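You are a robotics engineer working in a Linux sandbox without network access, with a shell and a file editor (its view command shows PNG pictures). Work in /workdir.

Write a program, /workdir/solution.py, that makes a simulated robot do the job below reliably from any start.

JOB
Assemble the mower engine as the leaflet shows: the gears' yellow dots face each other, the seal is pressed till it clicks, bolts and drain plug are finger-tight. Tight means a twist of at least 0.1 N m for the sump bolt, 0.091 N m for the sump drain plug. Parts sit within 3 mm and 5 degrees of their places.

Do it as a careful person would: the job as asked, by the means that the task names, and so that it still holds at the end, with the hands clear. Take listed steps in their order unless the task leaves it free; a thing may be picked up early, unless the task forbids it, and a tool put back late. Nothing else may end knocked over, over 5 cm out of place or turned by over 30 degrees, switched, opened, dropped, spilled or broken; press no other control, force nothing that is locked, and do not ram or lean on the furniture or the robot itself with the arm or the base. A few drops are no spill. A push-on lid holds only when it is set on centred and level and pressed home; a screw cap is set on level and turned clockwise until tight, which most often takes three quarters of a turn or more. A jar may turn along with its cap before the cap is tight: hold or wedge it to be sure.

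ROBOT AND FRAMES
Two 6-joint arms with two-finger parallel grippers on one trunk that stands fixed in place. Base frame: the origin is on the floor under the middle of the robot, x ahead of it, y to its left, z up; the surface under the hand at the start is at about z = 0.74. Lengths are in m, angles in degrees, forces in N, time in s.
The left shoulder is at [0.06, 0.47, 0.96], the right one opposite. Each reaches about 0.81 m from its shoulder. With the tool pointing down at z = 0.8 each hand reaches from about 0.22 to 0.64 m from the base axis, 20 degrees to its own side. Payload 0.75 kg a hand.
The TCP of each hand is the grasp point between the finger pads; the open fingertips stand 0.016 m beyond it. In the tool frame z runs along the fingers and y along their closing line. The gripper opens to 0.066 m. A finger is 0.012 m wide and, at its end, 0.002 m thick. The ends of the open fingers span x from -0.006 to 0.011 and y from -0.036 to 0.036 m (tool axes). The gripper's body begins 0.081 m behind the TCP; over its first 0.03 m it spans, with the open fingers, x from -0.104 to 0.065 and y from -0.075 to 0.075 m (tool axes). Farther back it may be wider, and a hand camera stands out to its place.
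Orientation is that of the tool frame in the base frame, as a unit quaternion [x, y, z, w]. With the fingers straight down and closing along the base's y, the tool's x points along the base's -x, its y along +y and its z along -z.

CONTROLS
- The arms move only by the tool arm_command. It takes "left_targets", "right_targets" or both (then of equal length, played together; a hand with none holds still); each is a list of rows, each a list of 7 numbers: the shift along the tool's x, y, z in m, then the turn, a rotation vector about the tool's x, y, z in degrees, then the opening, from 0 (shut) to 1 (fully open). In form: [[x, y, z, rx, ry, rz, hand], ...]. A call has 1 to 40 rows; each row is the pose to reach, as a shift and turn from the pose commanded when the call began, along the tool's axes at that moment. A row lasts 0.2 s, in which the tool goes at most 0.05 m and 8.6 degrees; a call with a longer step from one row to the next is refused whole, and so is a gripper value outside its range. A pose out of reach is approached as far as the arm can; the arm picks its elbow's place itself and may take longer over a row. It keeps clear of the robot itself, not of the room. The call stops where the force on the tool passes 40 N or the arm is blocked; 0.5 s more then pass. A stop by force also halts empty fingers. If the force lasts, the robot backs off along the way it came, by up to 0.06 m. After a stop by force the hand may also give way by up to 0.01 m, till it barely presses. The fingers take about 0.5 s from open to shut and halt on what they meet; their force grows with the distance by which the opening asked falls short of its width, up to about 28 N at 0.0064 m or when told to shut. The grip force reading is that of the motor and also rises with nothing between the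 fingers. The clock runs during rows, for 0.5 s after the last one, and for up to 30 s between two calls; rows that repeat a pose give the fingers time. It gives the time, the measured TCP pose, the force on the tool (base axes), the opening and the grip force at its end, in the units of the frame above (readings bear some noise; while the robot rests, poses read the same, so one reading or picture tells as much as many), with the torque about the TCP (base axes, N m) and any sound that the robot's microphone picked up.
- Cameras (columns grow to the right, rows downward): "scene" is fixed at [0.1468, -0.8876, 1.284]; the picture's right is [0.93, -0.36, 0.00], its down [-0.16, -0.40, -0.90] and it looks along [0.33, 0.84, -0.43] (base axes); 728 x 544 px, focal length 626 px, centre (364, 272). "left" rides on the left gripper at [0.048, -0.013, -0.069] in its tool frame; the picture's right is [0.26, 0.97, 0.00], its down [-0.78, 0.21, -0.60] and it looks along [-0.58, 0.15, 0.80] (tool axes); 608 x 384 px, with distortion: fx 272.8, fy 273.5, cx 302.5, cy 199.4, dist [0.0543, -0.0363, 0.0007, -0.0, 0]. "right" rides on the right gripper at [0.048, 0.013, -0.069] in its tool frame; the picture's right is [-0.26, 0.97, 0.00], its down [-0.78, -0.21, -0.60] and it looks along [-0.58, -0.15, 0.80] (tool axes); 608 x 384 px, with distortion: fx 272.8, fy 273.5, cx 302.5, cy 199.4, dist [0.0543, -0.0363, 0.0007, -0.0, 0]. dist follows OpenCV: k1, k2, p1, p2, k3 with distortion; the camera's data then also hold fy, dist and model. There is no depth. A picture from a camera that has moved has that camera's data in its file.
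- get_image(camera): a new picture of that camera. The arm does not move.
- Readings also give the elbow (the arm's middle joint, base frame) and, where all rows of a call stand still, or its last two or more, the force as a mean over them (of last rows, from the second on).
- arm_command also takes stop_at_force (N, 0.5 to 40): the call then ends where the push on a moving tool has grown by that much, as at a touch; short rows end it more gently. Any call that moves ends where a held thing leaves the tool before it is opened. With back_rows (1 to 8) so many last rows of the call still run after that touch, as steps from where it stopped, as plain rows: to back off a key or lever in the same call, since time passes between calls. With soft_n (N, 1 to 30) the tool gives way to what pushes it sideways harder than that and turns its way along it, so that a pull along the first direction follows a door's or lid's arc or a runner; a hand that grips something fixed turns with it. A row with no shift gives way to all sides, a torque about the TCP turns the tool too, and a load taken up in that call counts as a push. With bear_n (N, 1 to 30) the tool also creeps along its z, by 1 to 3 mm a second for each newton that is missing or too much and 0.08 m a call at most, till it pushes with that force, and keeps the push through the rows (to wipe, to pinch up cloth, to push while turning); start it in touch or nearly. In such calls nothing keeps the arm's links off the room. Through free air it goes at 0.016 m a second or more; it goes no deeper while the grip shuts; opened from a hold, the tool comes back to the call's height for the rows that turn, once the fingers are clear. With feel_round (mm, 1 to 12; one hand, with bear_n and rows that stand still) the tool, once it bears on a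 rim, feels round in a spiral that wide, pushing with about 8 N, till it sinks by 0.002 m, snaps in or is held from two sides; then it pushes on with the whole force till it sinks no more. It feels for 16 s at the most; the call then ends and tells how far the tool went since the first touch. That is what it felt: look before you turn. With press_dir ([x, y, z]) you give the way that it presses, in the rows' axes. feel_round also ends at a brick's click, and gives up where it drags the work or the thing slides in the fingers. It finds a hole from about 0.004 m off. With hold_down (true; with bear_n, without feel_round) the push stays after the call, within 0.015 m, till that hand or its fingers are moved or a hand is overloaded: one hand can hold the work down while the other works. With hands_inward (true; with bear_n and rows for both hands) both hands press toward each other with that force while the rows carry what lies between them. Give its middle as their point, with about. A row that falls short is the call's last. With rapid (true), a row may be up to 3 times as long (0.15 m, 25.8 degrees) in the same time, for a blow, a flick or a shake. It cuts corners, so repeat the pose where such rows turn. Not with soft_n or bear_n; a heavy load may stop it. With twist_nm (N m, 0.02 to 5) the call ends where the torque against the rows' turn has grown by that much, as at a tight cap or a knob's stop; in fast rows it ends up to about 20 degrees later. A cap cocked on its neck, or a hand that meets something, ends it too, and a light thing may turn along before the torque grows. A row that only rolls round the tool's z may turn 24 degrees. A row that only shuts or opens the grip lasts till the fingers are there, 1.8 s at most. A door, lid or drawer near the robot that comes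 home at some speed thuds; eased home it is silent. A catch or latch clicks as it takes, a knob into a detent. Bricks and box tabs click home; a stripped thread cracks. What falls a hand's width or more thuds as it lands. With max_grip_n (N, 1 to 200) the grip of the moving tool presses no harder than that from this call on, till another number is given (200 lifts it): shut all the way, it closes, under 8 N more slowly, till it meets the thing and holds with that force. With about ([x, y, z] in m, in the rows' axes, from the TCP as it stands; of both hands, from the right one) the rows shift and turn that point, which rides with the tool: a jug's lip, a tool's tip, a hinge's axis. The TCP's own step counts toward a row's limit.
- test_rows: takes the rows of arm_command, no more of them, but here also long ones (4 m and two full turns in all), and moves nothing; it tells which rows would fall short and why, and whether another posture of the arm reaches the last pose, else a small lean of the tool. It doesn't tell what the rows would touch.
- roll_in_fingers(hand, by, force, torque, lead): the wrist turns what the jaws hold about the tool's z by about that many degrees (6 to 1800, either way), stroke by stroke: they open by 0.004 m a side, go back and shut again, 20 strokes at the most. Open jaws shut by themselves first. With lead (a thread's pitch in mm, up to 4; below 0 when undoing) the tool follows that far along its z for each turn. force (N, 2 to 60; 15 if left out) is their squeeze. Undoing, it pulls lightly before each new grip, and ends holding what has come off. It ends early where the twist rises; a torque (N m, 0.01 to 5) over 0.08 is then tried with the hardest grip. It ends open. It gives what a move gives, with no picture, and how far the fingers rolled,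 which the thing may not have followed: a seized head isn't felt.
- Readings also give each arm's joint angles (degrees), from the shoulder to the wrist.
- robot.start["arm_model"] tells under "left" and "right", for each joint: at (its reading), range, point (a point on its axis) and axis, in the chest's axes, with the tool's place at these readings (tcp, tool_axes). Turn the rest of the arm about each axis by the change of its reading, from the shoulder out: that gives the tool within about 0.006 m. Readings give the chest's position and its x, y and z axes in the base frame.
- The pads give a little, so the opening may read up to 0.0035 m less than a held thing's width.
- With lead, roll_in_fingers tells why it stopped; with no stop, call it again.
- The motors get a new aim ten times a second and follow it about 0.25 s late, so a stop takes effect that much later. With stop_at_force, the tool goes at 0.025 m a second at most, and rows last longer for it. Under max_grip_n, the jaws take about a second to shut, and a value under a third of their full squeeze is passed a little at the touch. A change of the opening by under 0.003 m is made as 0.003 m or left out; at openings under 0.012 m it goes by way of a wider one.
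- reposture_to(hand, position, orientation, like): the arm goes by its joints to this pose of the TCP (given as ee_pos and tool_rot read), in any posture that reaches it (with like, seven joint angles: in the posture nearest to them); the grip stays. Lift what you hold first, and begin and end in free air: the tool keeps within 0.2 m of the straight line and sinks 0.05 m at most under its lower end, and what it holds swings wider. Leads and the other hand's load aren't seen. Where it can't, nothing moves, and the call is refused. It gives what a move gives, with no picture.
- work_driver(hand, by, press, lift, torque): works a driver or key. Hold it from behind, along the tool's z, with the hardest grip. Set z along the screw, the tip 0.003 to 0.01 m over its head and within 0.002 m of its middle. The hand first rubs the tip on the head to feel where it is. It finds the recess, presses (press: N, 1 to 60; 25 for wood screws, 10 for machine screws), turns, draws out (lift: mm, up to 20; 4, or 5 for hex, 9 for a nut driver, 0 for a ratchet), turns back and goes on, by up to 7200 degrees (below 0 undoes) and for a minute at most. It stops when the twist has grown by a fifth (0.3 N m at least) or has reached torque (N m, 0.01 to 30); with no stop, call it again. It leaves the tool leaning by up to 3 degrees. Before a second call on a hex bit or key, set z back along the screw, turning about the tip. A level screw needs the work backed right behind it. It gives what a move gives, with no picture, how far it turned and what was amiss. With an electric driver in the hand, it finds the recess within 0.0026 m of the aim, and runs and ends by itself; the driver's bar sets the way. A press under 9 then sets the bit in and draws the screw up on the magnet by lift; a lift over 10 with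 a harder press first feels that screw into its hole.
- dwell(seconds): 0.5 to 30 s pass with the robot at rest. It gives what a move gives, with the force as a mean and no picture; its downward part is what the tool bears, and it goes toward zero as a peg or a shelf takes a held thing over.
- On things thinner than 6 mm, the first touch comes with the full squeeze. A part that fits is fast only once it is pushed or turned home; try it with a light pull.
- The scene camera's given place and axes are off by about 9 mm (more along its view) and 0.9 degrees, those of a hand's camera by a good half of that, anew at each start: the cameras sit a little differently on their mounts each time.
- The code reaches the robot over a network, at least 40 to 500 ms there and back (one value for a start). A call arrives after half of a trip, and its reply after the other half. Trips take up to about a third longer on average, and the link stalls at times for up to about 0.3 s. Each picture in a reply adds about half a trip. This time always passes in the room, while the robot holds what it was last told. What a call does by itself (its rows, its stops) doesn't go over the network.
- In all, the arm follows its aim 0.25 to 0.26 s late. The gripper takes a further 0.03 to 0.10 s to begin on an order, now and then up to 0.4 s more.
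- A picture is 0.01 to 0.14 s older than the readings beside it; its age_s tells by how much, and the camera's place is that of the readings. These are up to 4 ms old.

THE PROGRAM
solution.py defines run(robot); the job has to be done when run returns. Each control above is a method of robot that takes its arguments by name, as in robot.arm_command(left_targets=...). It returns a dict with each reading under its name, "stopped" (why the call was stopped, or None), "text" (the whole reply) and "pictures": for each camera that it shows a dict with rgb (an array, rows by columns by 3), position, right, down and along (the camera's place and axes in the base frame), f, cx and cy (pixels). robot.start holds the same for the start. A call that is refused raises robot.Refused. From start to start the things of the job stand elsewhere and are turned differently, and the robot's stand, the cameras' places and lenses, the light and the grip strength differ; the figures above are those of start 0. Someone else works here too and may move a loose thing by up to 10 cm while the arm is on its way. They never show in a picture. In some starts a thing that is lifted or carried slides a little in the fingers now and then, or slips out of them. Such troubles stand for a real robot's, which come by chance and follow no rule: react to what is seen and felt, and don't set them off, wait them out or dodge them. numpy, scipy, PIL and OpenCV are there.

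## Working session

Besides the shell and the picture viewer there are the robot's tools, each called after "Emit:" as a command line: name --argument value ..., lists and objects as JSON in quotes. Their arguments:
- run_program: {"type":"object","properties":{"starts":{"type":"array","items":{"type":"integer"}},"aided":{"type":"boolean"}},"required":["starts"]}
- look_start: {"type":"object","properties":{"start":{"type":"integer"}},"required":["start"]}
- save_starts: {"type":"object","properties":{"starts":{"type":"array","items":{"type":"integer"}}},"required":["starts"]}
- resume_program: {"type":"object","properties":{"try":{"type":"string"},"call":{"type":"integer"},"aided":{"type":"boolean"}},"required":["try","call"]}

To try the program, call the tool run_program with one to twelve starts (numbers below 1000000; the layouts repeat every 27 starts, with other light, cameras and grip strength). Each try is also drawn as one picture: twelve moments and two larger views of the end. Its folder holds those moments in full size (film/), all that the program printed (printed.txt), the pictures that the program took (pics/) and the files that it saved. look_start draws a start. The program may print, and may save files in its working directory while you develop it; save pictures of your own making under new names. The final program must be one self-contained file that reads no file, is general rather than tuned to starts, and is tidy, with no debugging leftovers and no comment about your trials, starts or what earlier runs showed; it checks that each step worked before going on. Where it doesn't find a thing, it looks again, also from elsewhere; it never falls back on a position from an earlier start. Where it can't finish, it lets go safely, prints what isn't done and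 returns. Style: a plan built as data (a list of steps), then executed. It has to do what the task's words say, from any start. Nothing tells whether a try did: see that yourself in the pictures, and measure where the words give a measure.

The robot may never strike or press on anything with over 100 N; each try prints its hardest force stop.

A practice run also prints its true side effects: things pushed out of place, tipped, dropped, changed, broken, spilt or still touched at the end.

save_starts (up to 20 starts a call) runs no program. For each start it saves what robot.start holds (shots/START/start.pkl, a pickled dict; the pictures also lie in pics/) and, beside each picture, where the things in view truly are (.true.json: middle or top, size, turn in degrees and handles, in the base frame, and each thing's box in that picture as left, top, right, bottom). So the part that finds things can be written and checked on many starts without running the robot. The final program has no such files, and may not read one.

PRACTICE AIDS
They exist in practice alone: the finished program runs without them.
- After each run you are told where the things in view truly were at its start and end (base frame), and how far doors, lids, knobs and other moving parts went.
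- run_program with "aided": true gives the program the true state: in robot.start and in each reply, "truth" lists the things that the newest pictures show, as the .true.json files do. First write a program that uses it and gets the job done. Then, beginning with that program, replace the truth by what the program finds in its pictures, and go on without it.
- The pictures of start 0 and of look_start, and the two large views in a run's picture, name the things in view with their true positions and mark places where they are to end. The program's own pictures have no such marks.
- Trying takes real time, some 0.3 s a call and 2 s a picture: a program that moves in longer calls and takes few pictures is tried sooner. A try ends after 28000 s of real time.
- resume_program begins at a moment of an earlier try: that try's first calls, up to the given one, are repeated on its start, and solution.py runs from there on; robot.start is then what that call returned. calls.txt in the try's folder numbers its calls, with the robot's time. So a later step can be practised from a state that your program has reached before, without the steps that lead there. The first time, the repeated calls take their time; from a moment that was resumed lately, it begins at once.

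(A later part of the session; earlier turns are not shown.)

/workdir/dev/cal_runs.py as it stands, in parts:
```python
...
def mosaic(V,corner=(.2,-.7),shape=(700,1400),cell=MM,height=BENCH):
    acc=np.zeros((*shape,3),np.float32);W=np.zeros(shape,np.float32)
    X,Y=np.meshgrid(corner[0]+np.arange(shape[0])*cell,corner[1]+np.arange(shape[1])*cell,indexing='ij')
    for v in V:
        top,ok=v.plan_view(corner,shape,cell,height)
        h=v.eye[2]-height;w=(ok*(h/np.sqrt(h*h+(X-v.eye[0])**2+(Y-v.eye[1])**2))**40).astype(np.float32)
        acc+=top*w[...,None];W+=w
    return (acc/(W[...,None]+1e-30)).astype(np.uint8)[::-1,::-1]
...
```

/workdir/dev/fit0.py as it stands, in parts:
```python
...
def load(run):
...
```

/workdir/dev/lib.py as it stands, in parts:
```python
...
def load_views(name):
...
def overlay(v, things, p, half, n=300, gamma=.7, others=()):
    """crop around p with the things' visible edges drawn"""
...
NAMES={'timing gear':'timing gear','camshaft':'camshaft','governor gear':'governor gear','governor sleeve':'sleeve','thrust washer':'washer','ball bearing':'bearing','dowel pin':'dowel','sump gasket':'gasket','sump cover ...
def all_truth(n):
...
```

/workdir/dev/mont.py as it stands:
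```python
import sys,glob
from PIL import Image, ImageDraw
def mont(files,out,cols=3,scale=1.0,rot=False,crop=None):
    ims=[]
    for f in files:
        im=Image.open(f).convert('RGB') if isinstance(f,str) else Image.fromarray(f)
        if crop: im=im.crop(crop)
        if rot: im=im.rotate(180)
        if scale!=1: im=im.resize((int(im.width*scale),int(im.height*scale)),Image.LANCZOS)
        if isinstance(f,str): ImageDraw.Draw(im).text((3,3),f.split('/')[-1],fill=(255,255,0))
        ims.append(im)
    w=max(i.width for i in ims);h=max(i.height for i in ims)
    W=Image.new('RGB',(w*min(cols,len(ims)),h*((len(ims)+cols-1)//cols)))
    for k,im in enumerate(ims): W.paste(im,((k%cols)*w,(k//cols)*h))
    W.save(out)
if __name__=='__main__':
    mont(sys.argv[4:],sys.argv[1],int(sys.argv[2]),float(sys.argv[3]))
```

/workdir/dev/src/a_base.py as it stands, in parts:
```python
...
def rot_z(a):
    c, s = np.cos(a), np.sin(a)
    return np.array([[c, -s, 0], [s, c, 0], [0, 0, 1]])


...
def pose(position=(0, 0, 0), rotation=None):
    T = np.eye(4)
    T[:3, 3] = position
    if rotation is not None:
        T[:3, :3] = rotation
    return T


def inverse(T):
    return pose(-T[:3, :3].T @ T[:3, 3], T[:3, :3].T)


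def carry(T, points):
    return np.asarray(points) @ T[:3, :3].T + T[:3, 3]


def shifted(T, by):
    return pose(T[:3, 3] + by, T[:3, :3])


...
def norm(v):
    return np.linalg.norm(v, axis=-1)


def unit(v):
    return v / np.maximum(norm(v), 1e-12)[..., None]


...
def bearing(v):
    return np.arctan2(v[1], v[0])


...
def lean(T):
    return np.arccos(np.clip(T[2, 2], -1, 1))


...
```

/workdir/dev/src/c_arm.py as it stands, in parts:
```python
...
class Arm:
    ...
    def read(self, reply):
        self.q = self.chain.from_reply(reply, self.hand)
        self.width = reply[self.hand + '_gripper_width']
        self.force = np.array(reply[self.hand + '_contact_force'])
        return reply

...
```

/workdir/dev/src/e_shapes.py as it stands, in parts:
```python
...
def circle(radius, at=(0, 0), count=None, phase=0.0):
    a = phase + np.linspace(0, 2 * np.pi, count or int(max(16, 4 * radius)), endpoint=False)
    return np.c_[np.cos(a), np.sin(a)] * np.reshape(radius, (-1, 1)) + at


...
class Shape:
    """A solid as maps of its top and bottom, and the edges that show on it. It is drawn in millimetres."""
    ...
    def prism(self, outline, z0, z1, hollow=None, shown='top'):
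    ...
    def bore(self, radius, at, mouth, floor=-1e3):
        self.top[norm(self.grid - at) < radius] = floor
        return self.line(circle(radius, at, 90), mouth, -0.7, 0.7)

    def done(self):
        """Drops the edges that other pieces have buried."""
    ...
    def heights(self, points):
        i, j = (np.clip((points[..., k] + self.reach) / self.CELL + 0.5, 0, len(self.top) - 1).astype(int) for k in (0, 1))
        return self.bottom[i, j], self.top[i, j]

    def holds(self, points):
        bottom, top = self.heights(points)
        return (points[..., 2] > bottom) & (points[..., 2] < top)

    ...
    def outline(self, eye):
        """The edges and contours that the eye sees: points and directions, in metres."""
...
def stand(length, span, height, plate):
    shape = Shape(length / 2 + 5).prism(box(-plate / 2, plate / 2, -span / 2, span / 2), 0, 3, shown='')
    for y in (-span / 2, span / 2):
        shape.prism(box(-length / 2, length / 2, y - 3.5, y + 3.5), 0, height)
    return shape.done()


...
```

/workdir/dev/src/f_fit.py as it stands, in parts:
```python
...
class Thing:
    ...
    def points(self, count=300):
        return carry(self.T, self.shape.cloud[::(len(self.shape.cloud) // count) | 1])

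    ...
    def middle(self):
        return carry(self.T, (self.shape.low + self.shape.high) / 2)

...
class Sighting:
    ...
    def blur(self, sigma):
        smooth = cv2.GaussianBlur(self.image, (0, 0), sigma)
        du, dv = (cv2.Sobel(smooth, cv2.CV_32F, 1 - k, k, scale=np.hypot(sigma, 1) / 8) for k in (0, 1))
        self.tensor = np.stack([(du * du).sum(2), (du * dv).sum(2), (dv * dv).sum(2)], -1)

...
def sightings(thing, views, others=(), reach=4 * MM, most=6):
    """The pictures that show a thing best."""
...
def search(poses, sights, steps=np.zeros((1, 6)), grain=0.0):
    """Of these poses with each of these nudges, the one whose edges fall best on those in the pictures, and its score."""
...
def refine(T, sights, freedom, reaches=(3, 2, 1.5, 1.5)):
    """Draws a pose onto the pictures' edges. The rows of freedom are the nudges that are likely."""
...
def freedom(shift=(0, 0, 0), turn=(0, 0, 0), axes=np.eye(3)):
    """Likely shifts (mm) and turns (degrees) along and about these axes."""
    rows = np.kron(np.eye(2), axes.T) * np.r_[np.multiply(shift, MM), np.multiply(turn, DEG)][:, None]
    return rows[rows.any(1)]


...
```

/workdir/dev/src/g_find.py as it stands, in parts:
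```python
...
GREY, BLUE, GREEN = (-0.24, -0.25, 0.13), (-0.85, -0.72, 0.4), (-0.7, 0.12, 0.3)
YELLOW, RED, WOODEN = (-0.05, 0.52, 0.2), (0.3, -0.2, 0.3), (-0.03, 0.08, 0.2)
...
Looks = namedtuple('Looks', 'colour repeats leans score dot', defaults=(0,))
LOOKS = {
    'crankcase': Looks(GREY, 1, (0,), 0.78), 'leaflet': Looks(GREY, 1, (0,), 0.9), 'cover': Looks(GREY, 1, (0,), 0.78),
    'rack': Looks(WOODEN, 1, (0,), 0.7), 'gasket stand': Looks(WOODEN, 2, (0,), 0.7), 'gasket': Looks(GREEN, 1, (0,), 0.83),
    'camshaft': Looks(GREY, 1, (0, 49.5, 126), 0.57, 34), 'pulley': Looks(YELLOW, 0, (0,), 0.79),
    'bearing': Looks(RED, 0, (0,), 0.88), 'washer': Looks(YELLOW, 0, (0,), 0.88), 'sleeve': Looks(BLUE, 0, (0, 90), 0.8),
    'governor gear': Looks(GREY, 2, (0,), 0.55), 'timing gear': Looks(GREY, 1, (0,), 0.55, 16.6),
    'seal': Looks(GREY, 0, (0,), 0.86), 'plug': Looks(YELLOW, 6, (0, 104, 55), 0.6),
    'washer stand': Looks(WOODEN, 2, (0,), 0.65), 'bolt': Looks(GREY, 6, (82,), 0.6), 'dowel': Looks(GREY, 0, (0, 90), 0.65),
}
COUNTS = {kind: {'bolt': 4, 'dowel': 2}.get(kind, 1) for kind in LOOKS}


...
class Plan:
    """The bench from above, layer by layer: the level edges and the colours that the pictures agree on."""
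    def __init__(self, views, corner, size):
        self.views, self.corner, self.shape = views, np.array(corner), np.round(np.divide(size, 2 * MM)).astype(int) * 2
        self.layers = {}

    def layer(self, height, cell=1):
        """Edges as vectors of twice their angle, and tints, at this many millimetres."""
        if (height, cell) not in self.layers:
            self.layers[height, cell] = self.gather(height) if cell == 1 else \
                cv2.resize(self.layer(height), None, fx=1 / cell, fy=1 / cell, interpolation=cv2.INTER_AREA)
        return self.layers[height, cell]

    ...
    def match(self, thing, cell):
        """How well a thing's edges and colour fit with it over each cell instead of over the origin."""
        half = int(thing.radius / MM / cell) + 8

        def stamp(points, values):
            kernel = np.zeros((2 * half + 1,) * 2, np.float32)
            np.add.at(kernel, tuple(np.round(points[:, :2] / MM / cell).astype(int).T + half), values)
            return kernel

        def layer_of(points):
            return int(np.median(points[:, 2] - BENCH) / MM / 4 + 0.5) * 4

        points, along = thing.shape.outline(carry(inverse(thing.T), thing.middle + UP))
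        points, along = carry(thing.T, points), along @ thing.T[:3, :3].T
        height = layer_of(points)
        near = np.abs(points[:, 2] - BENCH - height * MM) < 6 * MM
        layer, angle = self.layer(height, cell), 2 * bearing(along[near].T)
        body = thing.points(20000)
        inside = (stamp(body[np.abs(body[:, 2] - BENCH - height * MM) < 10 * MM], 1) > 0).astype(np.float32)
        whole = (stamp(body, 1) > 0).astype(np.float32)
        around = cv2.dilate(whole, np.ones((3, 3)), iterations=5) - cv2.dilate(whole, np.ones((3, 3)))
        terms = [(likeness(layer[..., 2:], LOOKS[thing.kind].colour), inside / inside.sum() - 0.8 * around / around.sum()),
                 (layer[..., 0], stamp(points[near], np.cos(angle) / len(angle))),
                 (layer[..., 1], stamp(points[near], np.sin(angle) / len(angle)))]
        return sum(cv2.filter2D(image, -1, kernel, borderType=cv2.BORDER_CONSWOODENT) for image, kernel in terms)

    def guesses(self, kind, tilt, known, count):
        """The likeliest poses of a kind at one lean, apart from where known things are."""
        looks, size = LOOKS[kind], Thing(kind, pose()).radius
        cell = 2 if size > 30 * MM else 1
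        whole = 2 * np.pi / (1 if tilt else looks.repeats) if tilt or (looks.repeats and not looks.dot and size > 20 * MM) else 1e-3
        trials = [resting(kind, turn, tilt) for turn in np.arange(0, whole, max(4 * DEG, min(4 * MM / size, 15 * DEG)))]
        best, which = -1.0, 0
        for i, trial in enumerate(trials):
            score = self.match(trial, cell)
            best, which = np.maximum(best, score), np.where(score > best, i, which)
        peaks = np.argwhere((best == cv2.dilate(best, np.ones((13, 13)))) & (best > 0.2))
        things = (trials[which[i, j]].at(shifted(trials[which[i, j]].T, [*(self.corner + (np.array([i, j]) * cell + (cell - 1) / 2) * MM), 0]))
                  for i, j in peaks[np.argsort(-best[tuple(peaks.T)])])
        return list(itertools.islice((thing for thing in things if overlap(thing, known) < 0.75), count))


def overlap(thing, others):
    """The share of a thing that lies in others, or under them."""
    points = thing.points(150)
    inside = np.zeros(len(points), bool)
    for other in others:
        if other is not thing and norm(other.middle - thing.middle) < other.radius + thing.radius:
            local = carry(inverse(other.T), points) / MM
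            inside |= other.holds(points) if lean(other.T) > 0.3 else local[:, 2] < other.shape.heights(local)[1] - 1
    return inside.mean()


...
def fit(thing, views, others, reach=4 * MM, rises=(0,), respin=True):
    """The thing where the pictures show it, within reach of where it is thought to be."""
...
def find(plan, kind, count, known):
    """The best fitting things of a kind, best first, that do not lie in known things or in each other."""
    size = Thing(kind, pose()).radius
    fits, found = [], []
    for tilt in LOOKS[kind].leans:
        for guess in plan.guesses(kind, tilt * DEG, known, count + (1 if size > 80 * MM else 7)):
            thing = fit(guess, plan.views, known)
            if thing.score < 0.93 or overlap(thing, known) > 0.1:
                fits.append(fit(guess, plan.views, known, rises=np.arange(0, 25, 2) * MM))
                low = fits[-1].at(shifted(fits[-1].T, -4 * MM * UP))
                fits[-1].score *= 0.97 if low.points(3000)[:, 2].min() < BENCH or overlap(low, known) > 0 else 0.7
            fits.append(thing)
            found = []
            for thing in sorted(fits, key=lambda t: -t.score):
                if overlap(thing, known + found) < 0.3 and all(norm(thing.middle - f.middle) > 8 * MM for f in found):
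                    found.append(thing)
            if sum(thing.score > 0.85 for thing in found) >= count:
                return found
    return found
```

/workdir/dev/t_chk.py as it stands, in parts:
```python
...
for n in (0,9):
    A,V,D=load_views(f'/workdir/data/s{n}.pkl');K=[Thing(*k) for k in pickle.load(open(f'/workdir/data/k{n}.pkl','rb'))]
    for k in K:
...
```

```bash
cd /workdir/dev; sed -i 's/CONSWOODENT/CONSTANT/' src/g_find.py; export OMP_NUM_THREADS=1 OPENBLAS_NUM_THREADS=1; python t_find.py 0 1 2 3 4 5 6 & python t_find.py 7 8 9 11 12 14 19 > /tmp/o11; wait; cat /tmp/o11
```

```text
== start 0
governor gear 0.75(0.41 0.86) z-0 l0   | 0.49(0.27 0.62) z-0 l0 ?(0.44,-0.17)  t31
washer stand  1.03(0.69 0.98) z3 l0   t34
bolt          0.97(0.58 0.95) z0 l83   0.96(0.58 0.90) z0 l82 ?(0.59,0.01)  0.91(0.54 0.85) z1 l83   0.87(0.52 0.91) z-0 l83   t38
dowel         1.01(0.66 0.95) z0 l0   0.98(0.64 0.93) z0 l0   t38
== start 1
leaflet       1.07(0.96 0.71) z1 l0   t7
rack          0.50(0.35 0.75) z-0 l0   t16
camshaft      0.69(0.40 0.91) z1 l0   | 0.42(0.24 0.80) z1 l127 ?(0.35,0.08)  t37
governor gear 0.76(0.42 0.95) z0 l0   | 0.47(0.26 0.81) z-0 l0 ?(0.28,-0.02)  t44
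bolt          0.88(0.53 0.86) z0 l83   0.57(0.35 0.73) z20 l83 ?(0.63,0.02)  t52
dowel         1.01(0.66 0.94) z-0 l0   0.80(0.52 0.96) z0 l0   | 0.66(0.43 0.63) z-1 l89 ?(0.81,0.25)  t57
== start 2
leaflet       0.66(0.69 0.39) z0 l0   | 0.39(0.60 0.21) z-30 l9   t8
rack          1.17(0.82 0.95) z1 l0   t16
bolt          1.01(0.61 0.91) z-0 l81   0.99(0.59 0.90) z0 l83   0.90(0.54 0.88) z0 l83 ?(0.58,-0.23)  0.84(0.50 0.60) z-0 l82   | 0.67(0.57 0.29) z1 l84 ?(0.69,-0.32)  t36
dowel         0.93(0.61 0.97) z-0 l0   0.89(0.58 0.97) z0 l0   t37
== start 3
gasket stand  0.85(0.62 0.66) z-7 l4   | 0.79(0.57 0.80) z-10 l10   t18
gasket        0.70(0.83 0.95) z13 l0   | 0.25(0.28 0.32) z-0 l0 ?(0.37,0.26)  t23
washer stand  1.05(0.68 0.99) z2 l0   | 0.72(0.47 0.95) z0 l0   t33
bolt          1.07(0.64 0.94) z1 l83   0.96(0.58 0.92) z0 l83   0.94(0.56 0.93) z0 l83   0.85(0.51 0.62) z2 l81 ?(0.65,-0.21)  | 0.83(0.50 0.97) z0 l83 ?(0.58,-0.05)  t39
dowel         1.01(0.66 0.97) z0 l0   0.98(0.64 0.93) z0 l0   t39
== start 4
rack          1.17(0.84 0.98) z4 l3   t17
governor gear 0.85(0.47 0.83) z0 l0   t29
bolt          1.02(0.61 0.96) z0 l84   0.98(0.59 0.90) z0 l82   0.97(0.58 0.95) z-0 l84   0.90(0.54 0.95) z0 l82 ?(0.53,-0.23)  t35
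dowel         1.09(0.71 0.93) z0 l0   0.97(0.63 0.94) z0 l0   t35
== start 5
governor gear 0.82(0.45 0.79) z-0 l0   | 0.44(0.24 0.57) z-0 l0 ?(0.60,-0.14)  t31
plug          0.80(0.48 0.56) z0 l105   | 0.45(0.28 0.83) z20 l57 ?(0.47,-0.52)  t42
washer stand  0.87(0.56 0.90) z-0 l0   | 0.80(0.54 0.83) z-2 l1   t45
bolt          1.00(0.60 0.86) z-1 l83 ?(0.35,-0.50)  0.97(0.58 0.87) z-0 l82   0.94(0.56 0.90) z-2 l79   0.91(0.55 0.94) z-0 l81   t49
dowel         1.01(0.65 0.97) z0 l0   0.82(0.53 0.98) z0 l0   | 0.59(0.40 0.71) z10 l89 ?(0.34,-0.48)  t53
== start 6
leaflet       1.07(0.96 0.68) z1 l0   t8
rack          1.18(0.85 0.97) z4 l3   t16
governor gear 0.85(0.47 0.90) z0 l0   t29
bolt          1.12(0.67 0.93) z0 l82   1.05(0.63 0.94) z0 l83 ?(0.34,-0.18)  1.02(0.61 0.89) z-0 l82   0.98(0.59 0.91) z-0 l83   t35
dowel         1.04(0.68 0.97) z0 l0   1.02(0.66 0.92) z0 l0   t35
== start 7
leaflet       0.85(0.97 0.35) z1 l0   t9
governor gear 0.83(0.45 0.95) z0 l0   | 0.51(0.28 0.60) z0 l0 ?(0.42,-0.20)  t33
washer stand  1.05(0.68 0.99) z1 l0   | 0.53(0.34 0.92) z-0 l0   t35
bolt          0.99(0.59 0.92) z1 l83 ?(0.37,-0.31)  0.92(0.55 0.76) z0 l83   0.92(0.55 0.91) z1 l82   0.92(0.55 0.81) z0 l83   t40
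dowel         1.04(0.67 0.92) z0 l0   1.02(0.66 0.83) z0 l0   t40
== start 8
rack          1.13(0.79 0.97) z2 l0   t16
bolt          1.01(0.61 0.82) z-0 l85   0.95(0.57 0.86) z0 l84   0.90(0.54 0.84) z-1 l81   0.87(0.52 0.92) z0 l83 ?(0.61,-0.03)  t34
dowel         1.01(0.65 0.70) z0 l0   0.95(0.62 0.68) z0 l0   t35
== start 9
rack          1.15(0.83 0.94) z4 l3   t16
governor gear 0.74(0.41 0.97) z0 l0   | 0.53(0.29 0.68) z-0 l0 ?(0.36,-0.05)  t36
washer stand  1.04(0.70 0.95) z3 l1   t38
bolt          1.17(0.70 0.71) z-0 l81   1.03(0.62 0.94) z0 l82   0.98(0.59 0.88) z0 l83   0.92(0.55 0.74) z-1 l84 ?(0.37,-0.05)  t42
dowel         1.06(0.69 0.68) z0 l0   0.90(0.58 0.92) z0 l0   t43
== start 11
rack          1.27(0.89 0.97) z3 l2   t16
bearing       0.86(0.76 0.38) z-0 l0   t25
washer        0.92(0.84 0.83) z11 l1   t26
governor gear 0.74(0.41 0.94) z0 l0   | 0.48(0.26 0.78) z-0 l0 ?(0.31,0.13)  t32
washer stand  0.85(0.55 0.81) z-0 l0   t34
bolt          1.03(0.62 0.96) z1 l79   1.02(0.61 0.90) z0 l82   0.99(0.59 0.95) z0 l84 ?(0.36,-0.28)  0.96(0.58 0.96) z0 l83   t38
dowel         0.95(0.62 0.94) z0 l0   0.94(0.63 0.94) z0 l3   t38
== start 12
camshaft      0.86(0.49 0.93) z-0 l50   | 0.33(0.19 0.87) z-0 l0 ?(0.49,-0.09)  t29
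governor gear 0.81(0.44 0.69) z0 l0   | 0.50(0.28 0.69) z0 l0 ?(0.32,0.08)  t37
washer stand  1.00(0.67 0.99) z3 l1   t39
bolt          0.97(0.58 0.94) z0 l84   0.93(0.56 0.92) z0 l83   0.92(0.55 0.94) z0 l83 ?(0.45,-0.31)  0.89(0.53 0.91) z0 l84   t43
dowel         1.01(0.66 0.97) z0 l0   0.83(0.54 0.90) z-0 l90 ?(0.20,-0.14)  | 0.82(0.53 0.96) z0 l0   t48
== start 14
cover         1.00(0.78 0.95) z1 l0 ?(0.65,0.46)  t12
rack          0.58(0.40 0.78) z-0 l0   t17
camshaft      0.70(0.57 0.96) z5 l0   | 0.35(0.29 0.92) z16 l127 ?(0.48,0.12)  t39
governor gear 0.47(0.26 0.67) z-0 l0 ?(0.35,-0.01)  | 0.33(0.26 0.61) z6 l3 ?(0.35,-0.01)  t46
timing gear   0.47(0.37 0.69) z-0 l0 ?(0.61,-0.09)  | 0.27(0.21 0.58) z-0 l0 ?(0.60,-0.35)  t48
seal          0.27(0.24 0.65) z-0 l0 ?(0.60,-0.35)  | 0.18(0.15 0.79) z-0 l0 ?(0.39,-0.65)  t49
washer stand  0.77(0.50 0.80) z-0 l0   | 0.68(0.44 0.81) z-0 l0   t52
bolt          1.05(0.63 0.95) z-1 l81 ?(0.30,0.09)  1.01(0.60 0.91) z-1 l81   0.97(0.58 0.82) z-1 l82   0.96(0.58 0.95) z0 l82   t56
dowel         0.99(0.65 0.94) z0 l0   0.94(0.61 0.96) z0 l0   t56
== start 19
gasket stand  0.84(0.59 0.71) z-0 l0   | 0.82(0.59 0.83) z15 l2   t17
gasket        0.70(0.83 0.95) z14 l0   | 0.28(0.30 0.35) z14 l0 ?(0.40,0.23)  t22
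bearing       0.83(0.73 0.40) z-0 l0   | 0.64(0.58 0.34) z0 l0 ?(0.30,-0.03)  t26
washer        0.29(0.85 0.00) z-0 l0 ?(0.30,-0.03)  | 0.25(0.41 0.17) z-0 l0 ?(0.44,-0.33)  t27
governor gear 0.69(0.38 0.93) z0 l0   | 0.45(0.25 0.63) z0 l0 ?(0.53,-0.45)  t32
washer stand  1.01(0.66 0.99) z1 l0   | 0.73(0.48 0.91) z0 l0   t35
bolt          0.97(0.58 0.93) z1 l83   0.96(0.58 0.94) z0 l83   0.89(0.54 0.92) z-0 l82   0.83(0.50 0.94) z0 l82   t41
dowel         1.07(0.70 0.96) z-0 l0   0.94(0.61 0.94) z0 l0   t41
```

```bash
cd /workdir/v; python -c "
import cv2,numpy as np
a=[cv2.imread(f'f{n}.png')[:,150:1330] for n in (1,14)]
cv2.imwrite('p.png',np.vstack(a))
a=[cv2.imread(f'f{n}.png')[:,100:1280] for n in (3,19)]
cv2.imwrite('q.png',np.vstack(a))"
```

```text
(no output)
```

View /workdir/v/p.png

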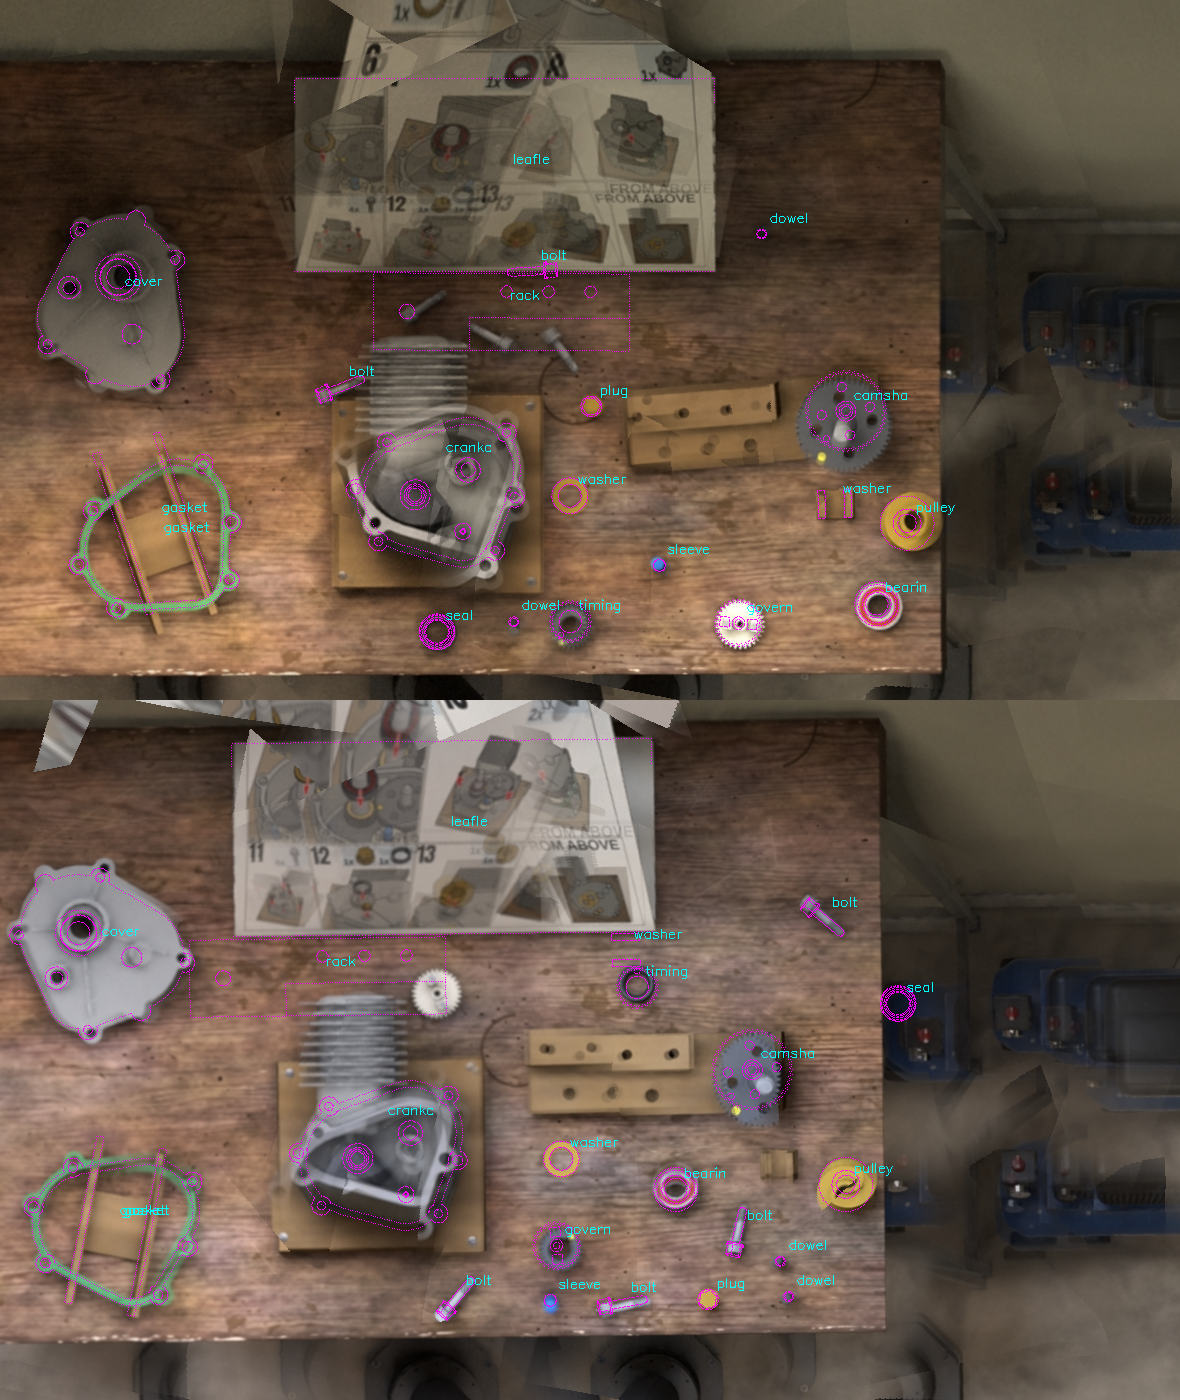

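View /workdir/v/q.png

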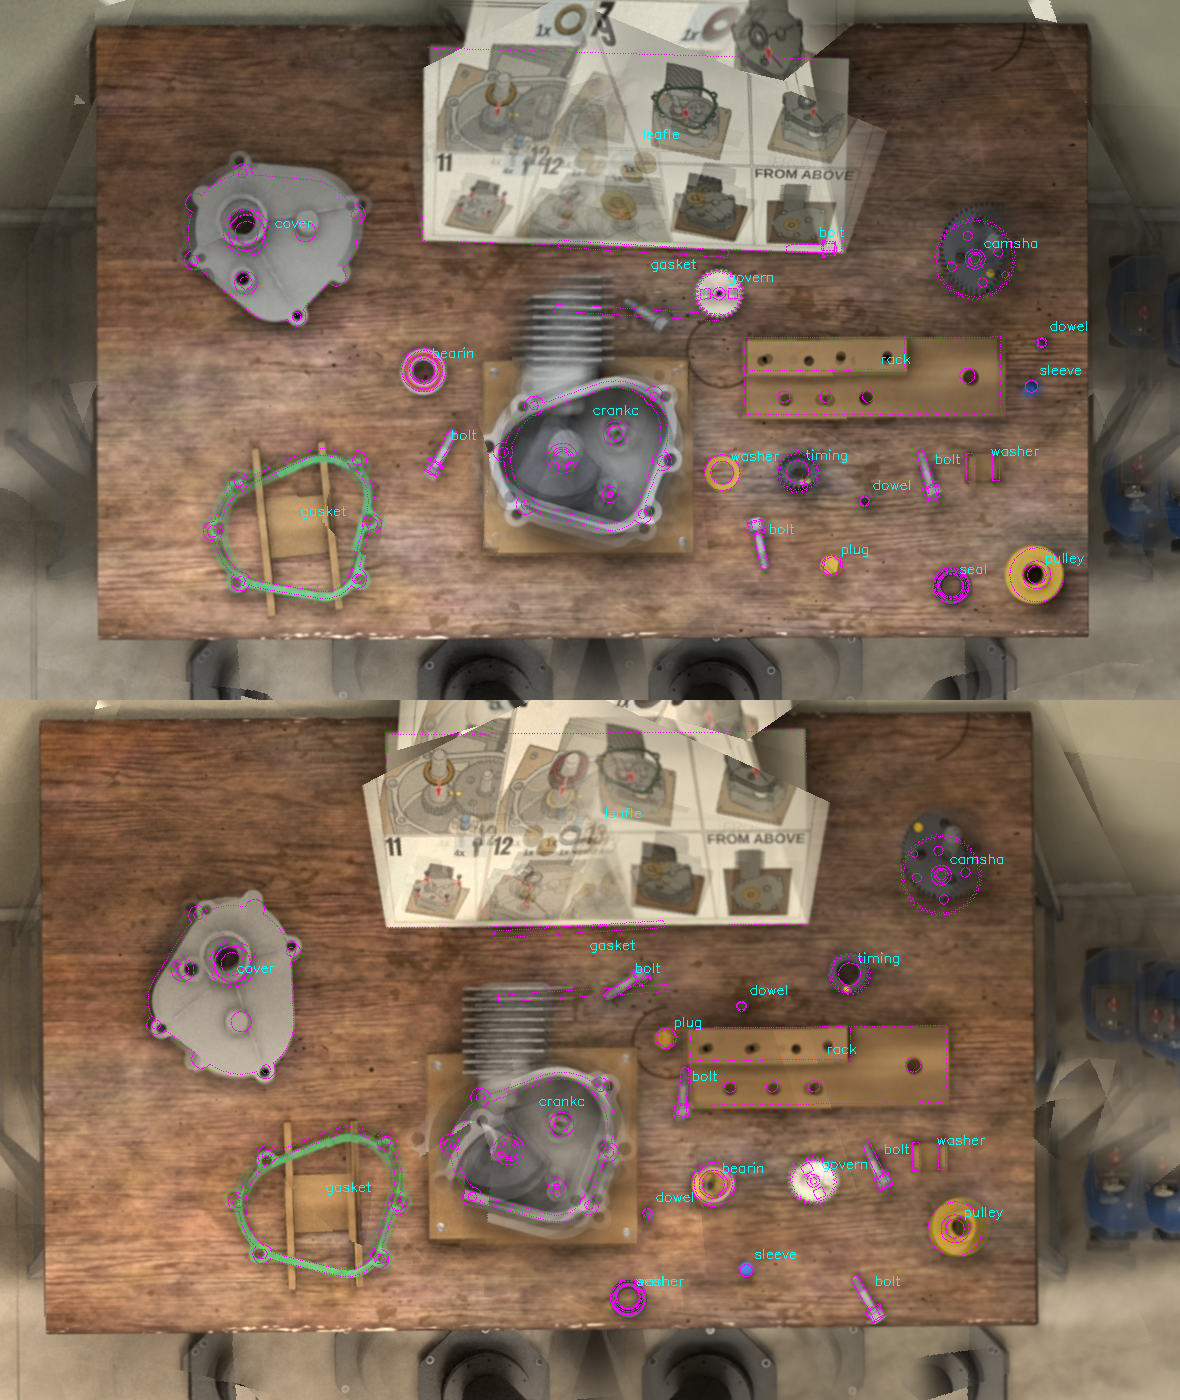

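```bash
cd /workdir/dev; python - <<'EOF'
s=open('src/g_find.py').read()
a=s.index("LOOKS = {");b=s.index("COUNTS =")
s=s[:a]+'''LOOKS = {
    'crankcase': Looks(GREY, 1, (0,), 0.78), 'leaflet': Looks(GREY, 1, (0,), 0.7), 'cover': Looks(GREY, 1, (0,), 0.78),
    'gasket': Looks(GREEN, 1, (0,), 0.83), 'camshaft': Looks(GREY, 1, (0, 49.5, 126), 0.55, 34),
    'pulley': Looks(YELLOW, 0, (0,), 0.79), 'bearing': Looks(RED, 0, (0,), 0.85), 'washer': Looks(YELLOW, 0, (0,), 0.88),
    'sleeve': Looks(BLUE, 0, (0, 90), 0.8), 'timing gear': Looks(GREY, 1, (0,), 0.55, 16.6), 'seal': Looks(GREY, 0, (0,), 0.86),
    'governor gear': Looks(GREY, 2, (0,), 0.45), 'plug': Looks(YELLOW, 6, (0, 104, 55), 0.58),
    'rack': Looks(WOODEN, 1, (0,), 0.75), 'gasket stand': Looks(WOODEN, 2, (0,), 0.75), 'washer stand': Looks(WOODEN, 2, (0,), 0.65),
    'bolt': Looks(GREY, 6, (82,), 0.58), 'dowel': Looks(GREY, 0, (0, 90), 0.65),
}
FIXTURES = ('crankcase', 'leaflet', 'rack', 'gasket stand', 'washer stand')
'''+s[b:]
s=s.replace("""        self.layers = {}

""","""        self.layers, self.open = {}, np.ones(self.shape, np.float32)

    def cells(self, points):
        return np.round((points[..., :2] - self.corner) / MM).astype(np.int32)

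    def bench(self):
        \"\"\"The corners of the bench's top.\"\"\"
        wood = (cv2.blur(self.layer(0)[..., 2], (9, 9)) > -0.08) & np.any(self.layer(0) != 0, -1)
        _, patches, sizes, _ = cv2.connectedComponentsWithStats(cv2.morphologyEx(np.uint8(wood), cv2.MORPH_OPEN, np.ones((21, 21))))
        cells = np.argwhere(patches == 1 + sizes[1:, cv2.CC_STAT_AREA].argmax())
        return self.corner + cv2.boxPoints(cv2.minAreaRect(cells.astype(np.float32))) * MM

    def restrict(self, outline, inside):
        \"\"\"From now on looks only well inside a convex outline, or well outside it.\"\"\"
        mask = cv2.fillConvexPoly(np.zeros(self.shape, np.uint8), cv2.convexHull(self.cells(outline)[:, ::-1].copy()), 1)
        self.open *= mask if inside else 1 - cv2.dilate(mask, np.ones((7, 7)))

""")
s=s.replace("""        return sum(cv2.filter2D(image, -1, kernel, borderType=cv2.BORDER_CONSTANT) for image, kernel in terms)""","""        mask = self.open[::cell, ::cell]
        return mask * sum(cv2.filter2D(image * mask, -1, kernel, borderType=cv2.BORDER_CONSTANT) for image, kernel in terms)""")
s=s.replace("max(4 * DEG, min(4 * MM / size, 15 * DEG))","np.clip(4 * MM / size, 2.5 * DEG, 15 * DEG)")
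s=s.replace("""        things = (trials[which[i, j]].at(shifted(trials[which[i, j]].T, [*(self.corner + (np.array([i, j]) * cell + (cell - 1) / 2) * MM), 0]))
                  for i, j in peaks[np.argsort(-best[tuple(peaks.T)])])
        return list(itertools.islice((thing for thing in things if overlap(thing, known) < 0.75), count))
""","""        for peak in peaks[np.argsort(-best[tuple(peaks.T)])]:
            trial, place = trials[which[tuple(peak)]], self.corner + (peak * cell + (cell - 1) / 2) * MM
            if overlap(trial.at(shifted(trial.T, [*place, 0 if kind in FIXTURES else 14 * MM])), known) < 0.3:
                yield trial.at(shifted(trial.T, [*place, 0]))
""").replace("def guesses(self, kind, tilt, known, count):","def guesses(self, kind, tilt, known):")
s=s.replace("""            local = carry(inverse(other.T), points) / MM
            inside |= other.holds(points) if lean(other.T) > 0.3 else local[:, 2] < other.shape.heights(local)[1] - 1
""","""            inside |= other.holds(points)
""").replace("lies in others, or under them","lies in others")
s=s.replace("""        for guess in plan.guesses(kind, tilt * DEG, known, count + (1 if size > 80 * MM else 7)):
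            thing = fit(guess, plan.views, known)
            if thing.score < 0.93 or overlap(thing, known) > 0.1:
                fits.append(fit(guess, plan.views, known, rises=np.arange(0, 25, 2) * MM))
                low = fits[-1].at(shifted(fits[-1].T, -4 * MM * UP))
                fits[-1].score *= 0.97 if low.points(3000)[:, 2].min() < BENCH or overlap(low, known) > 0 else 0.7
""","""        for guess in itertools.islice(plan.guesses(kind, tilt * DEG, known), count + (3 if size > 80 * MM else 7)):
            thing = fit(guess, plan.views, known)
            if kind not in FIXTURES and (thing.score < 0.93 or overlap(thing, known) > 0.1):
                fits.append(fit(guess, plan.views, known, rises=np.arange(0, 25, 2) * MM))
                fits[-1].score *= 0.95
""")
s+='''

def find_all(views, kinds, known, bench=None, corner=(0.2, -0.7), size=(0.72, 1.4)):
    """Things of these kinds beside the known ones, and the bench's outline."""
    plan, found = Plan(views, corner, size), []
    bench = plan.bench() if bench is None else bench
    plan.restrict(bench + unit(bench - bench.mean(0)) * 12 * MM, inside=True)
    for kind in sorted(set(kinds), key=list(LOOKS).index):
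        for leaflet in (thing for thing in known + found if thing.kind == 'leaflet'):
            plan.restrict(leaflet.points(20000), inside=False)
        count = list(kinds).count(kind)
        F = find(plan, kind, count, known + found); report(kind, count, F)  #dev
        found += [thing for thing in F[:count] if thing.score > 0.65]
    return found, bench
'''
s=s.replace("COUNTS = {kind: {'bolt': 4, 'dowel': 2}.get(kind, 1) for kind in LOOKS}","EVERYTHING = [*LOOKS, 'bolt', 'bolt', 'bolt', 'dowel']")
open('src/g_find.py','w').write(s)
s=open('lib.py').read()
s+='''
def report(kind,count,F): pass
'''
open('lib.py','w').write(s)
EOF
cat > t_find.py <<'EOF'
import lib
from lib import *
from cal_runs import mosaic
def report(kind,count,F):
    out=[];bad=len(F)<count
    for i,f in enumerate(F[:count+1]):
        own=[e for e in TR if NAMES[e['name']]==kind]
        d=min([norm(e['centre']-f.middle) for e in own] or [0]) if len(own)==count else 0;z=(f.points(3000)[:,2].min()-BENCH)/MM
        out.append('%s%.2f(%.2f %.2f) z%.0f l%.0f %s'%('' if i<count else '| ',f.score,*getattr(f,'parts',(0,0)),z,lean(f.T)/DEG,'' if d<.014 else '?(%.2f,%.2f)'%tuple(f.middle[:2])))
        bad|=(i<count and (f.score<.85 or d>.014 or (abs(z)>1.5 and kind!='gasket'))) or (i==count and f.score>.6)
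    if bad: print('%-13s'%kind,'  '.join(out))
lib.report=report
for n in map(int,sys.argv[1:]):
  A,V,D=load_views(f'/workdir/data/s{n}.pkl');TR=all_truth(n);t=time.time();print('== start',n)
  K,bench=find_all(V,EVERYTHING,[]);print('  t%.0f'%(time.time()-t),len(K),'bench %.3f x %.3f'%tuple(sorted(norm(bench-np.roll(bench,1,0))[:2])))
  pickle.dump(([(k.kind,k.T,k.score) for k in K],bench),open(f'/workdir/data/k{n}.pkl','wb'))
  im=np.ascontiguousarray(mosaic(V));px=lambda p:(int(1399-(p[1]+.7)/MM),int(699-(p[0]-.2)/MM))
  cv2.polylines(im,[np.array([px(p) for p in bench])],True,(0,255,255))
  for k in K:
    for p in carry(k.T,k.shape.outline(carry(inverse(k.T),k.middle+UP))[0]): cv2.circle(im,px(p),0,(255,0,255))
    cv2.putText(im,k.kind[:6],px(k.middle+[.012,-.008,0]),0,.45,(0,255,255))
  cv2.imwrite(f'/workdir/v/f{n}.png',im[...,::-1])
EOF
export OMP_NUM_THREADS=1 OPENBLAS_NUM_THREADS=1; python t_find.py 0 1 2 3 4 5 6 & python t_find.py 7 8 9 11 12 14 19 > /tmp/o11; wait; cat /tmp/o11
```

```text
== start 0
  t51 22 bench 0.617 x 1.002
== start 1
cover         0.20(0.22 0.32) z9 l1 ?(0.50,-0.33)  | 0.17(0.20 0.27) z-0 l0 ?(0.44,-0.27)
gasket        
camshaft      0.94(0.55 0.92) z5 l0 
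rack          0.45(0.33 0.78) z-0 l0   | 0.44(0.33 0.76) z-0 l0 
gasket stand  0.76(0.57 0.60) z-0 l0   | 0.61(0.46 0.86) z-0 l0 
washer stand  1.01(0.66 0.99) z1 l0   | 0.65(0.42 0.79) z0 l0 
bolt          1.00(0.58 0.94) z-0 l82   0.85(0.49 0.97) z-0 l82   0.60(0.35 0.64) z-2 l83   0.57(0.33 0.68) z-3 l86   | 0.52(0.30 0.63) z-4 l83 
dowel         1.01(0.66 0.94) z-0 l0   0.48(0.31 0.65) z-3 l91 ?(0.22,-0.37)  | 0.47(0.30 0.59) z-1 l90 ?(0.22,0.00)
  t55 16 bench 0.510 x 0.615
== start 2
leaflet       0.79(0.89 0.22) z0 l0   | 0.46(0.49 0.25) z0 l0 
  t47 22 bench 0.604 x 1.003
== start 3
washer stand  1.05(0.68 0.99) z2 l0   | 0.72(0.47 0.95) z0 l0 
  t47 22 bench 0.614 x 0.998
== start 4
crankcase     0.26(0.21 0.44) z-0 l0   | 0.25(0.19 0.59) z-0 l0 
cover         0.25(0.20 0.82) z3 l3 ?(0.39,-0.12)  | 0.22(0.18 0.46) z0 l0 ?(0.47,-0.57)
gasket        
timing gear   0.38(0.30 0.50) z-0 l0 ?(0.30,-0.24)  | 0.33(0.26 0.80) z0 l0 ?(0.32,-0.47)
rack          0.75(0.56 0.97) z1 l0   | 0.51(0.38 0.74) z-0 l0 
gasket stand  0.60(0.45 0.78) z-0 l0   | 0.59(0.44 0.87) z-0 l0 
bolt          1.06(0.61 0.96) z0 l84   0.93(0.54 0.95) z0 l82   0.58(0.34 0.63) z-4 l85   0.54(0.31 0.66) z-4 l84   | 0.53(0.31 0.60) z-1 l84 
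  t48 15 bench 0.463 x 0.611
== start 5
plug          0.83(0.48 0.56) z0 l105   | 0.45(0.28 0.83) z20 l57 ?(0.47,-0.52)
washer stand  0.72(0.47 0.89) z-0 l0   | 0.71(0.46 0.88) z-0 l0 
bolt          1.04(0.60 0.86) z-1 l83   1.00(0.58 0.87) z-0 l82   0.97(0.56 0.90) z-2 l79   0.94(0.55 0.94) z-0 l81 
dowel         1.01(0.65 0.97) z0 l0   0.95(0.65 0.97) z4 l1 
  t55 22 bench 0.616 x 1.004
== start 6
rack          0.84(0.63 0.95) z-0 l0   | 0.51(0.38 0.79) z-0 l0 
  t44 22 bench 0.620 x 1.001
== start 7
  t49 22 bench 0.616 x 1.002
== start 8
rack          1.05(0.79 0.97) z2 l0 
  t48 22 bench 0.615 x 0.999
== start 9
rack          0.84(0.63 0.96) z1 l0   | 0.47(0.35 0.80) z-0 l0 
  t56 22 bench 0.614 x 1.000
== start 11
washer        0.91(0.84 0.83) z11 l1 
rack          1.18(0.89 0.97) z3 l2 
  t47 22 bench 0.617 x 1.000
== start 12
dowel         1.01(0.66 0.97) z0 l0   0.82(0.53 0.96) z0 l0   | 0.50(0.32 0.76) z-3 l91 ?(0.40,-0.55)
  t55 22 bench 0.614 x 0.999
== start 14
camshaft      0.99(0.57 0.96) z5 l0 
rack          0.54(0.40 0.78) z-0 l0   | 0.23(0.17 0.91) z-0 l0 
washer stand  0.96(0.62 0.89) z0 l0   | 0.69(0.45 0.87) z0 l0 
  t45 21 bench 0.621 x 1.073
== start 19
washer        0.92(0.85 0.93) z12 l1   | 0.29(0.85 0.00) z-0 l0 ?(0.30,-0.03)
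governor gear 0.85(0.38 0.93) z0 l0   | 0.59(0.27 0.51) z-0 l0 ?(0.31,-0.03)
washer stand  1.01(0.66 0.99) z1 l0   | 0.73(0.48 0.91) z0 l0 
  t47 22 bench 0.614 x 0.996
```

```bash
cd /workdir/dev; cat > t_chk.py <<'EOF'
from lib import *
ims=[]
for n in (0,6,9,11):
    A,V,D=load_views(f'/workdir/data/s{n}.pkl');K=[Thing(*k) for k in pickle.load(open(f'/workdir/data/k{n}.pkl','rb'))[0]]
    for k in K:
        if k.kind in ('rack',):
            s=sightings(k,V,K);s.sort(key=lambda x:-x.count)
            for x in s[:1]: ims.append(overlay(x.view,[k],k.middle,k.radius*1.0,660,others=K))
cv2.imwrite('/workdir/v/p.png',np.vstack([np.hstack(ims[:2]),np.hstack(ims[2:])])[...,::-1])
EOF
python t_chk.py
```

```text
(no output)
```

View /workdir/v/p.png

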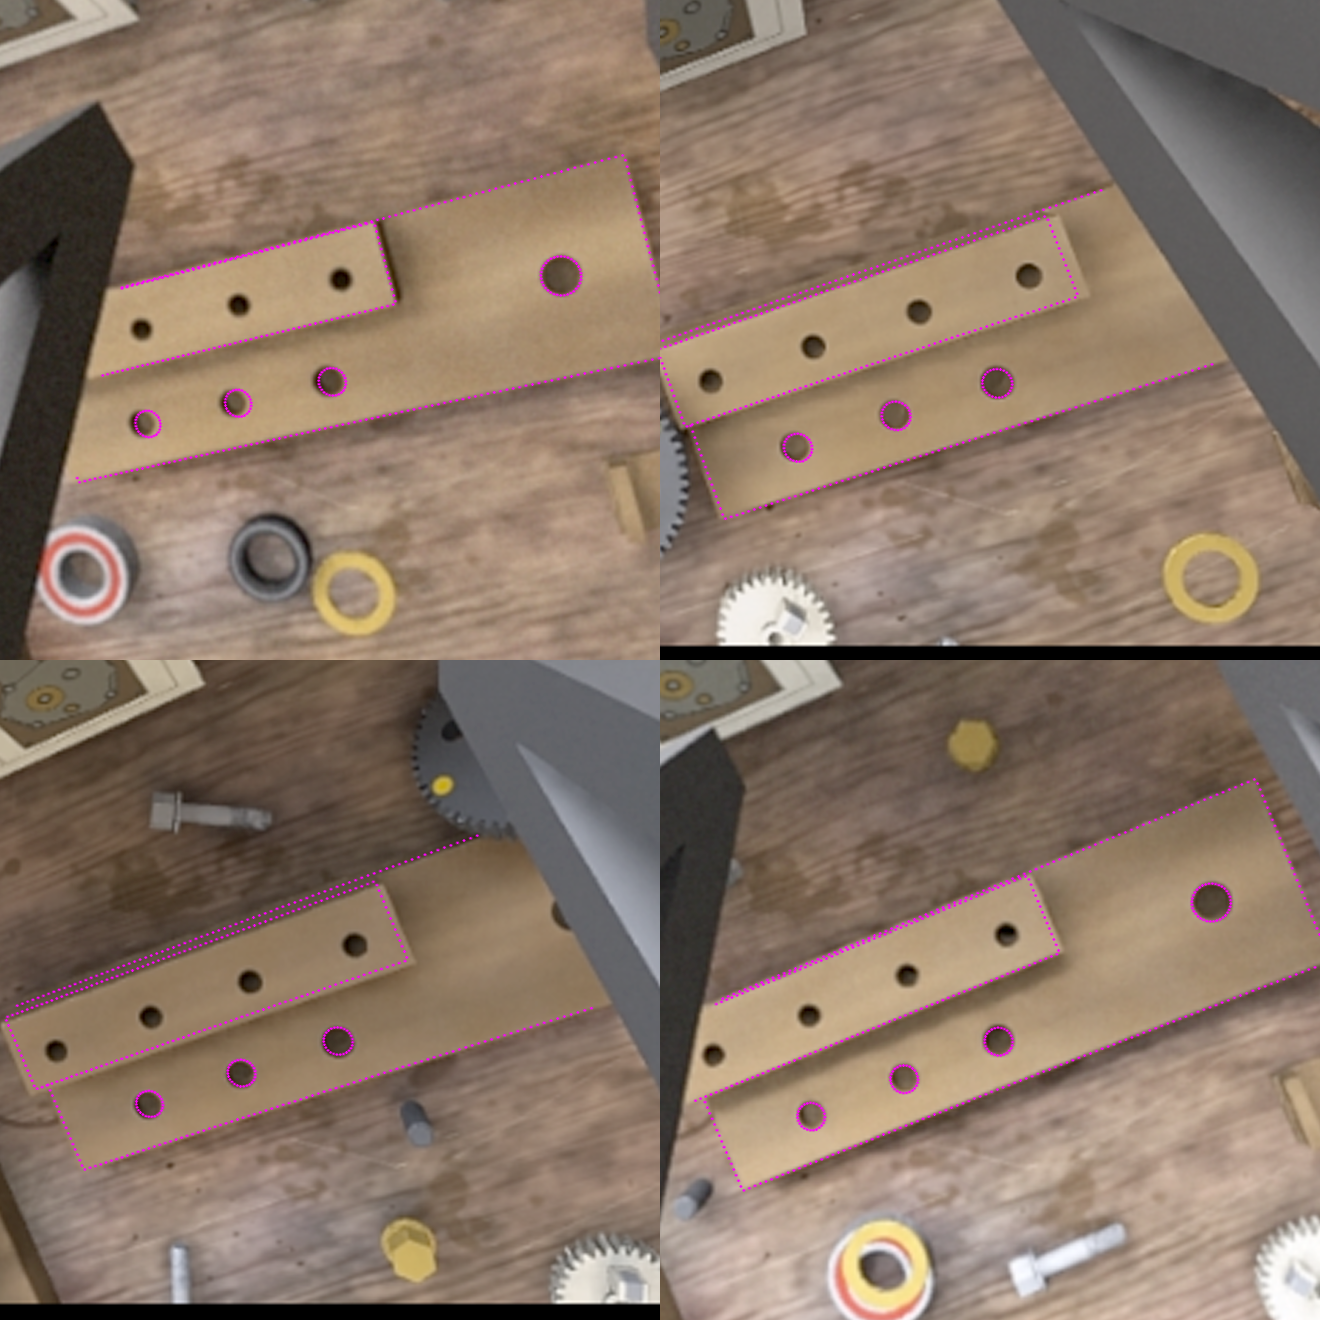

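```bash
cd /workdir/dev; cat > t_dim.py <<'EOF'
import lib
from lib import *
S=[]
for n in (0,2,6,7,9,11):
    A,V,D=load_views(f'/workdir/data/s{n}.pkl');K=[Thing(*k) for k in pickle.load(open(f'/workdir/data/k{n}.pkl','rb'))[0]];S.append((V,K))
def ev(kind,shape):
    SHAPES[kind]=shape;out=[]
    for V,K in S:
        k=[k for k in K if k.kind==kind][0];t=Thing(kind,pose([*k.T[:2,3],BENCH],rot_z(bearing(k.T[:2,0]))));O=[o for o in K if o is not k]
        s=sightings(t,V,O,most=8);T=refine(t.T,s,freedom((2,2,0),(0,0,1)));out.append(search([T],s)[1])
    return np.mean(out)
def rk(h0=12,h1=29,x0=6,y0=-32,hx=20,w=38.5,l=128,hy=-13.5):
    shape = Shape(132).prism(box(-w, w, -l, l), 0, h0).prism(box(x0, w, y0, l), h0, h1).bore(7.5, (0, -94.5), h0, 5)
    for y in (5, 47, 89): shape.bore(5.7, (-20.5, y), h0, 3)
    for y in (0,42,84,126): shape.bore(4.5,(hx,y+hy),h1,3)
    return shape.done()
def opt(kind,f,p,steps):
    best=ev(kind,f(**p))
    for d in steps:
        for key in p:
            for sg in (1,-1):
                while True:
                    q=dict(p);q[key]+=sg*d;e=ev(kind,f(**q))
                    if e>best+1e-3: best,p=e,q
                    else: break
    print(kind,best,p)
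opt('rack',rk,dict(h1=29,h0=12,x0=6,y0=-32,hx=21,hy=-14,w=38.5,l=128),(1,.5))
opt('washer stand',lambda **p:stand(p['l'],p['s'],p['h'],p['l']),dict(h=10,l=28,s=26),(1,.5))
opt('gasket stand',lambda **p:stand(p['l'],p['s'],p['h'],55),dict(h=13.3,l=170,s=64),(1,.5))
EOF
python t_dim.py
```

```text
rack 0.9008572987890351 {'h1': 32, 'h0': 16, 'x0': 5.5, 'y0': -33, 'hx': 20, 'hy': -16, 'w': 37.5, 'l': 128}
washer stand 0.6875534994980027 {'h': 11, 'l': 28.5, 's': 26}
gasket stand 0.8052994993978663 {'h': 13.3, 'l': 170, 's': 64}
```

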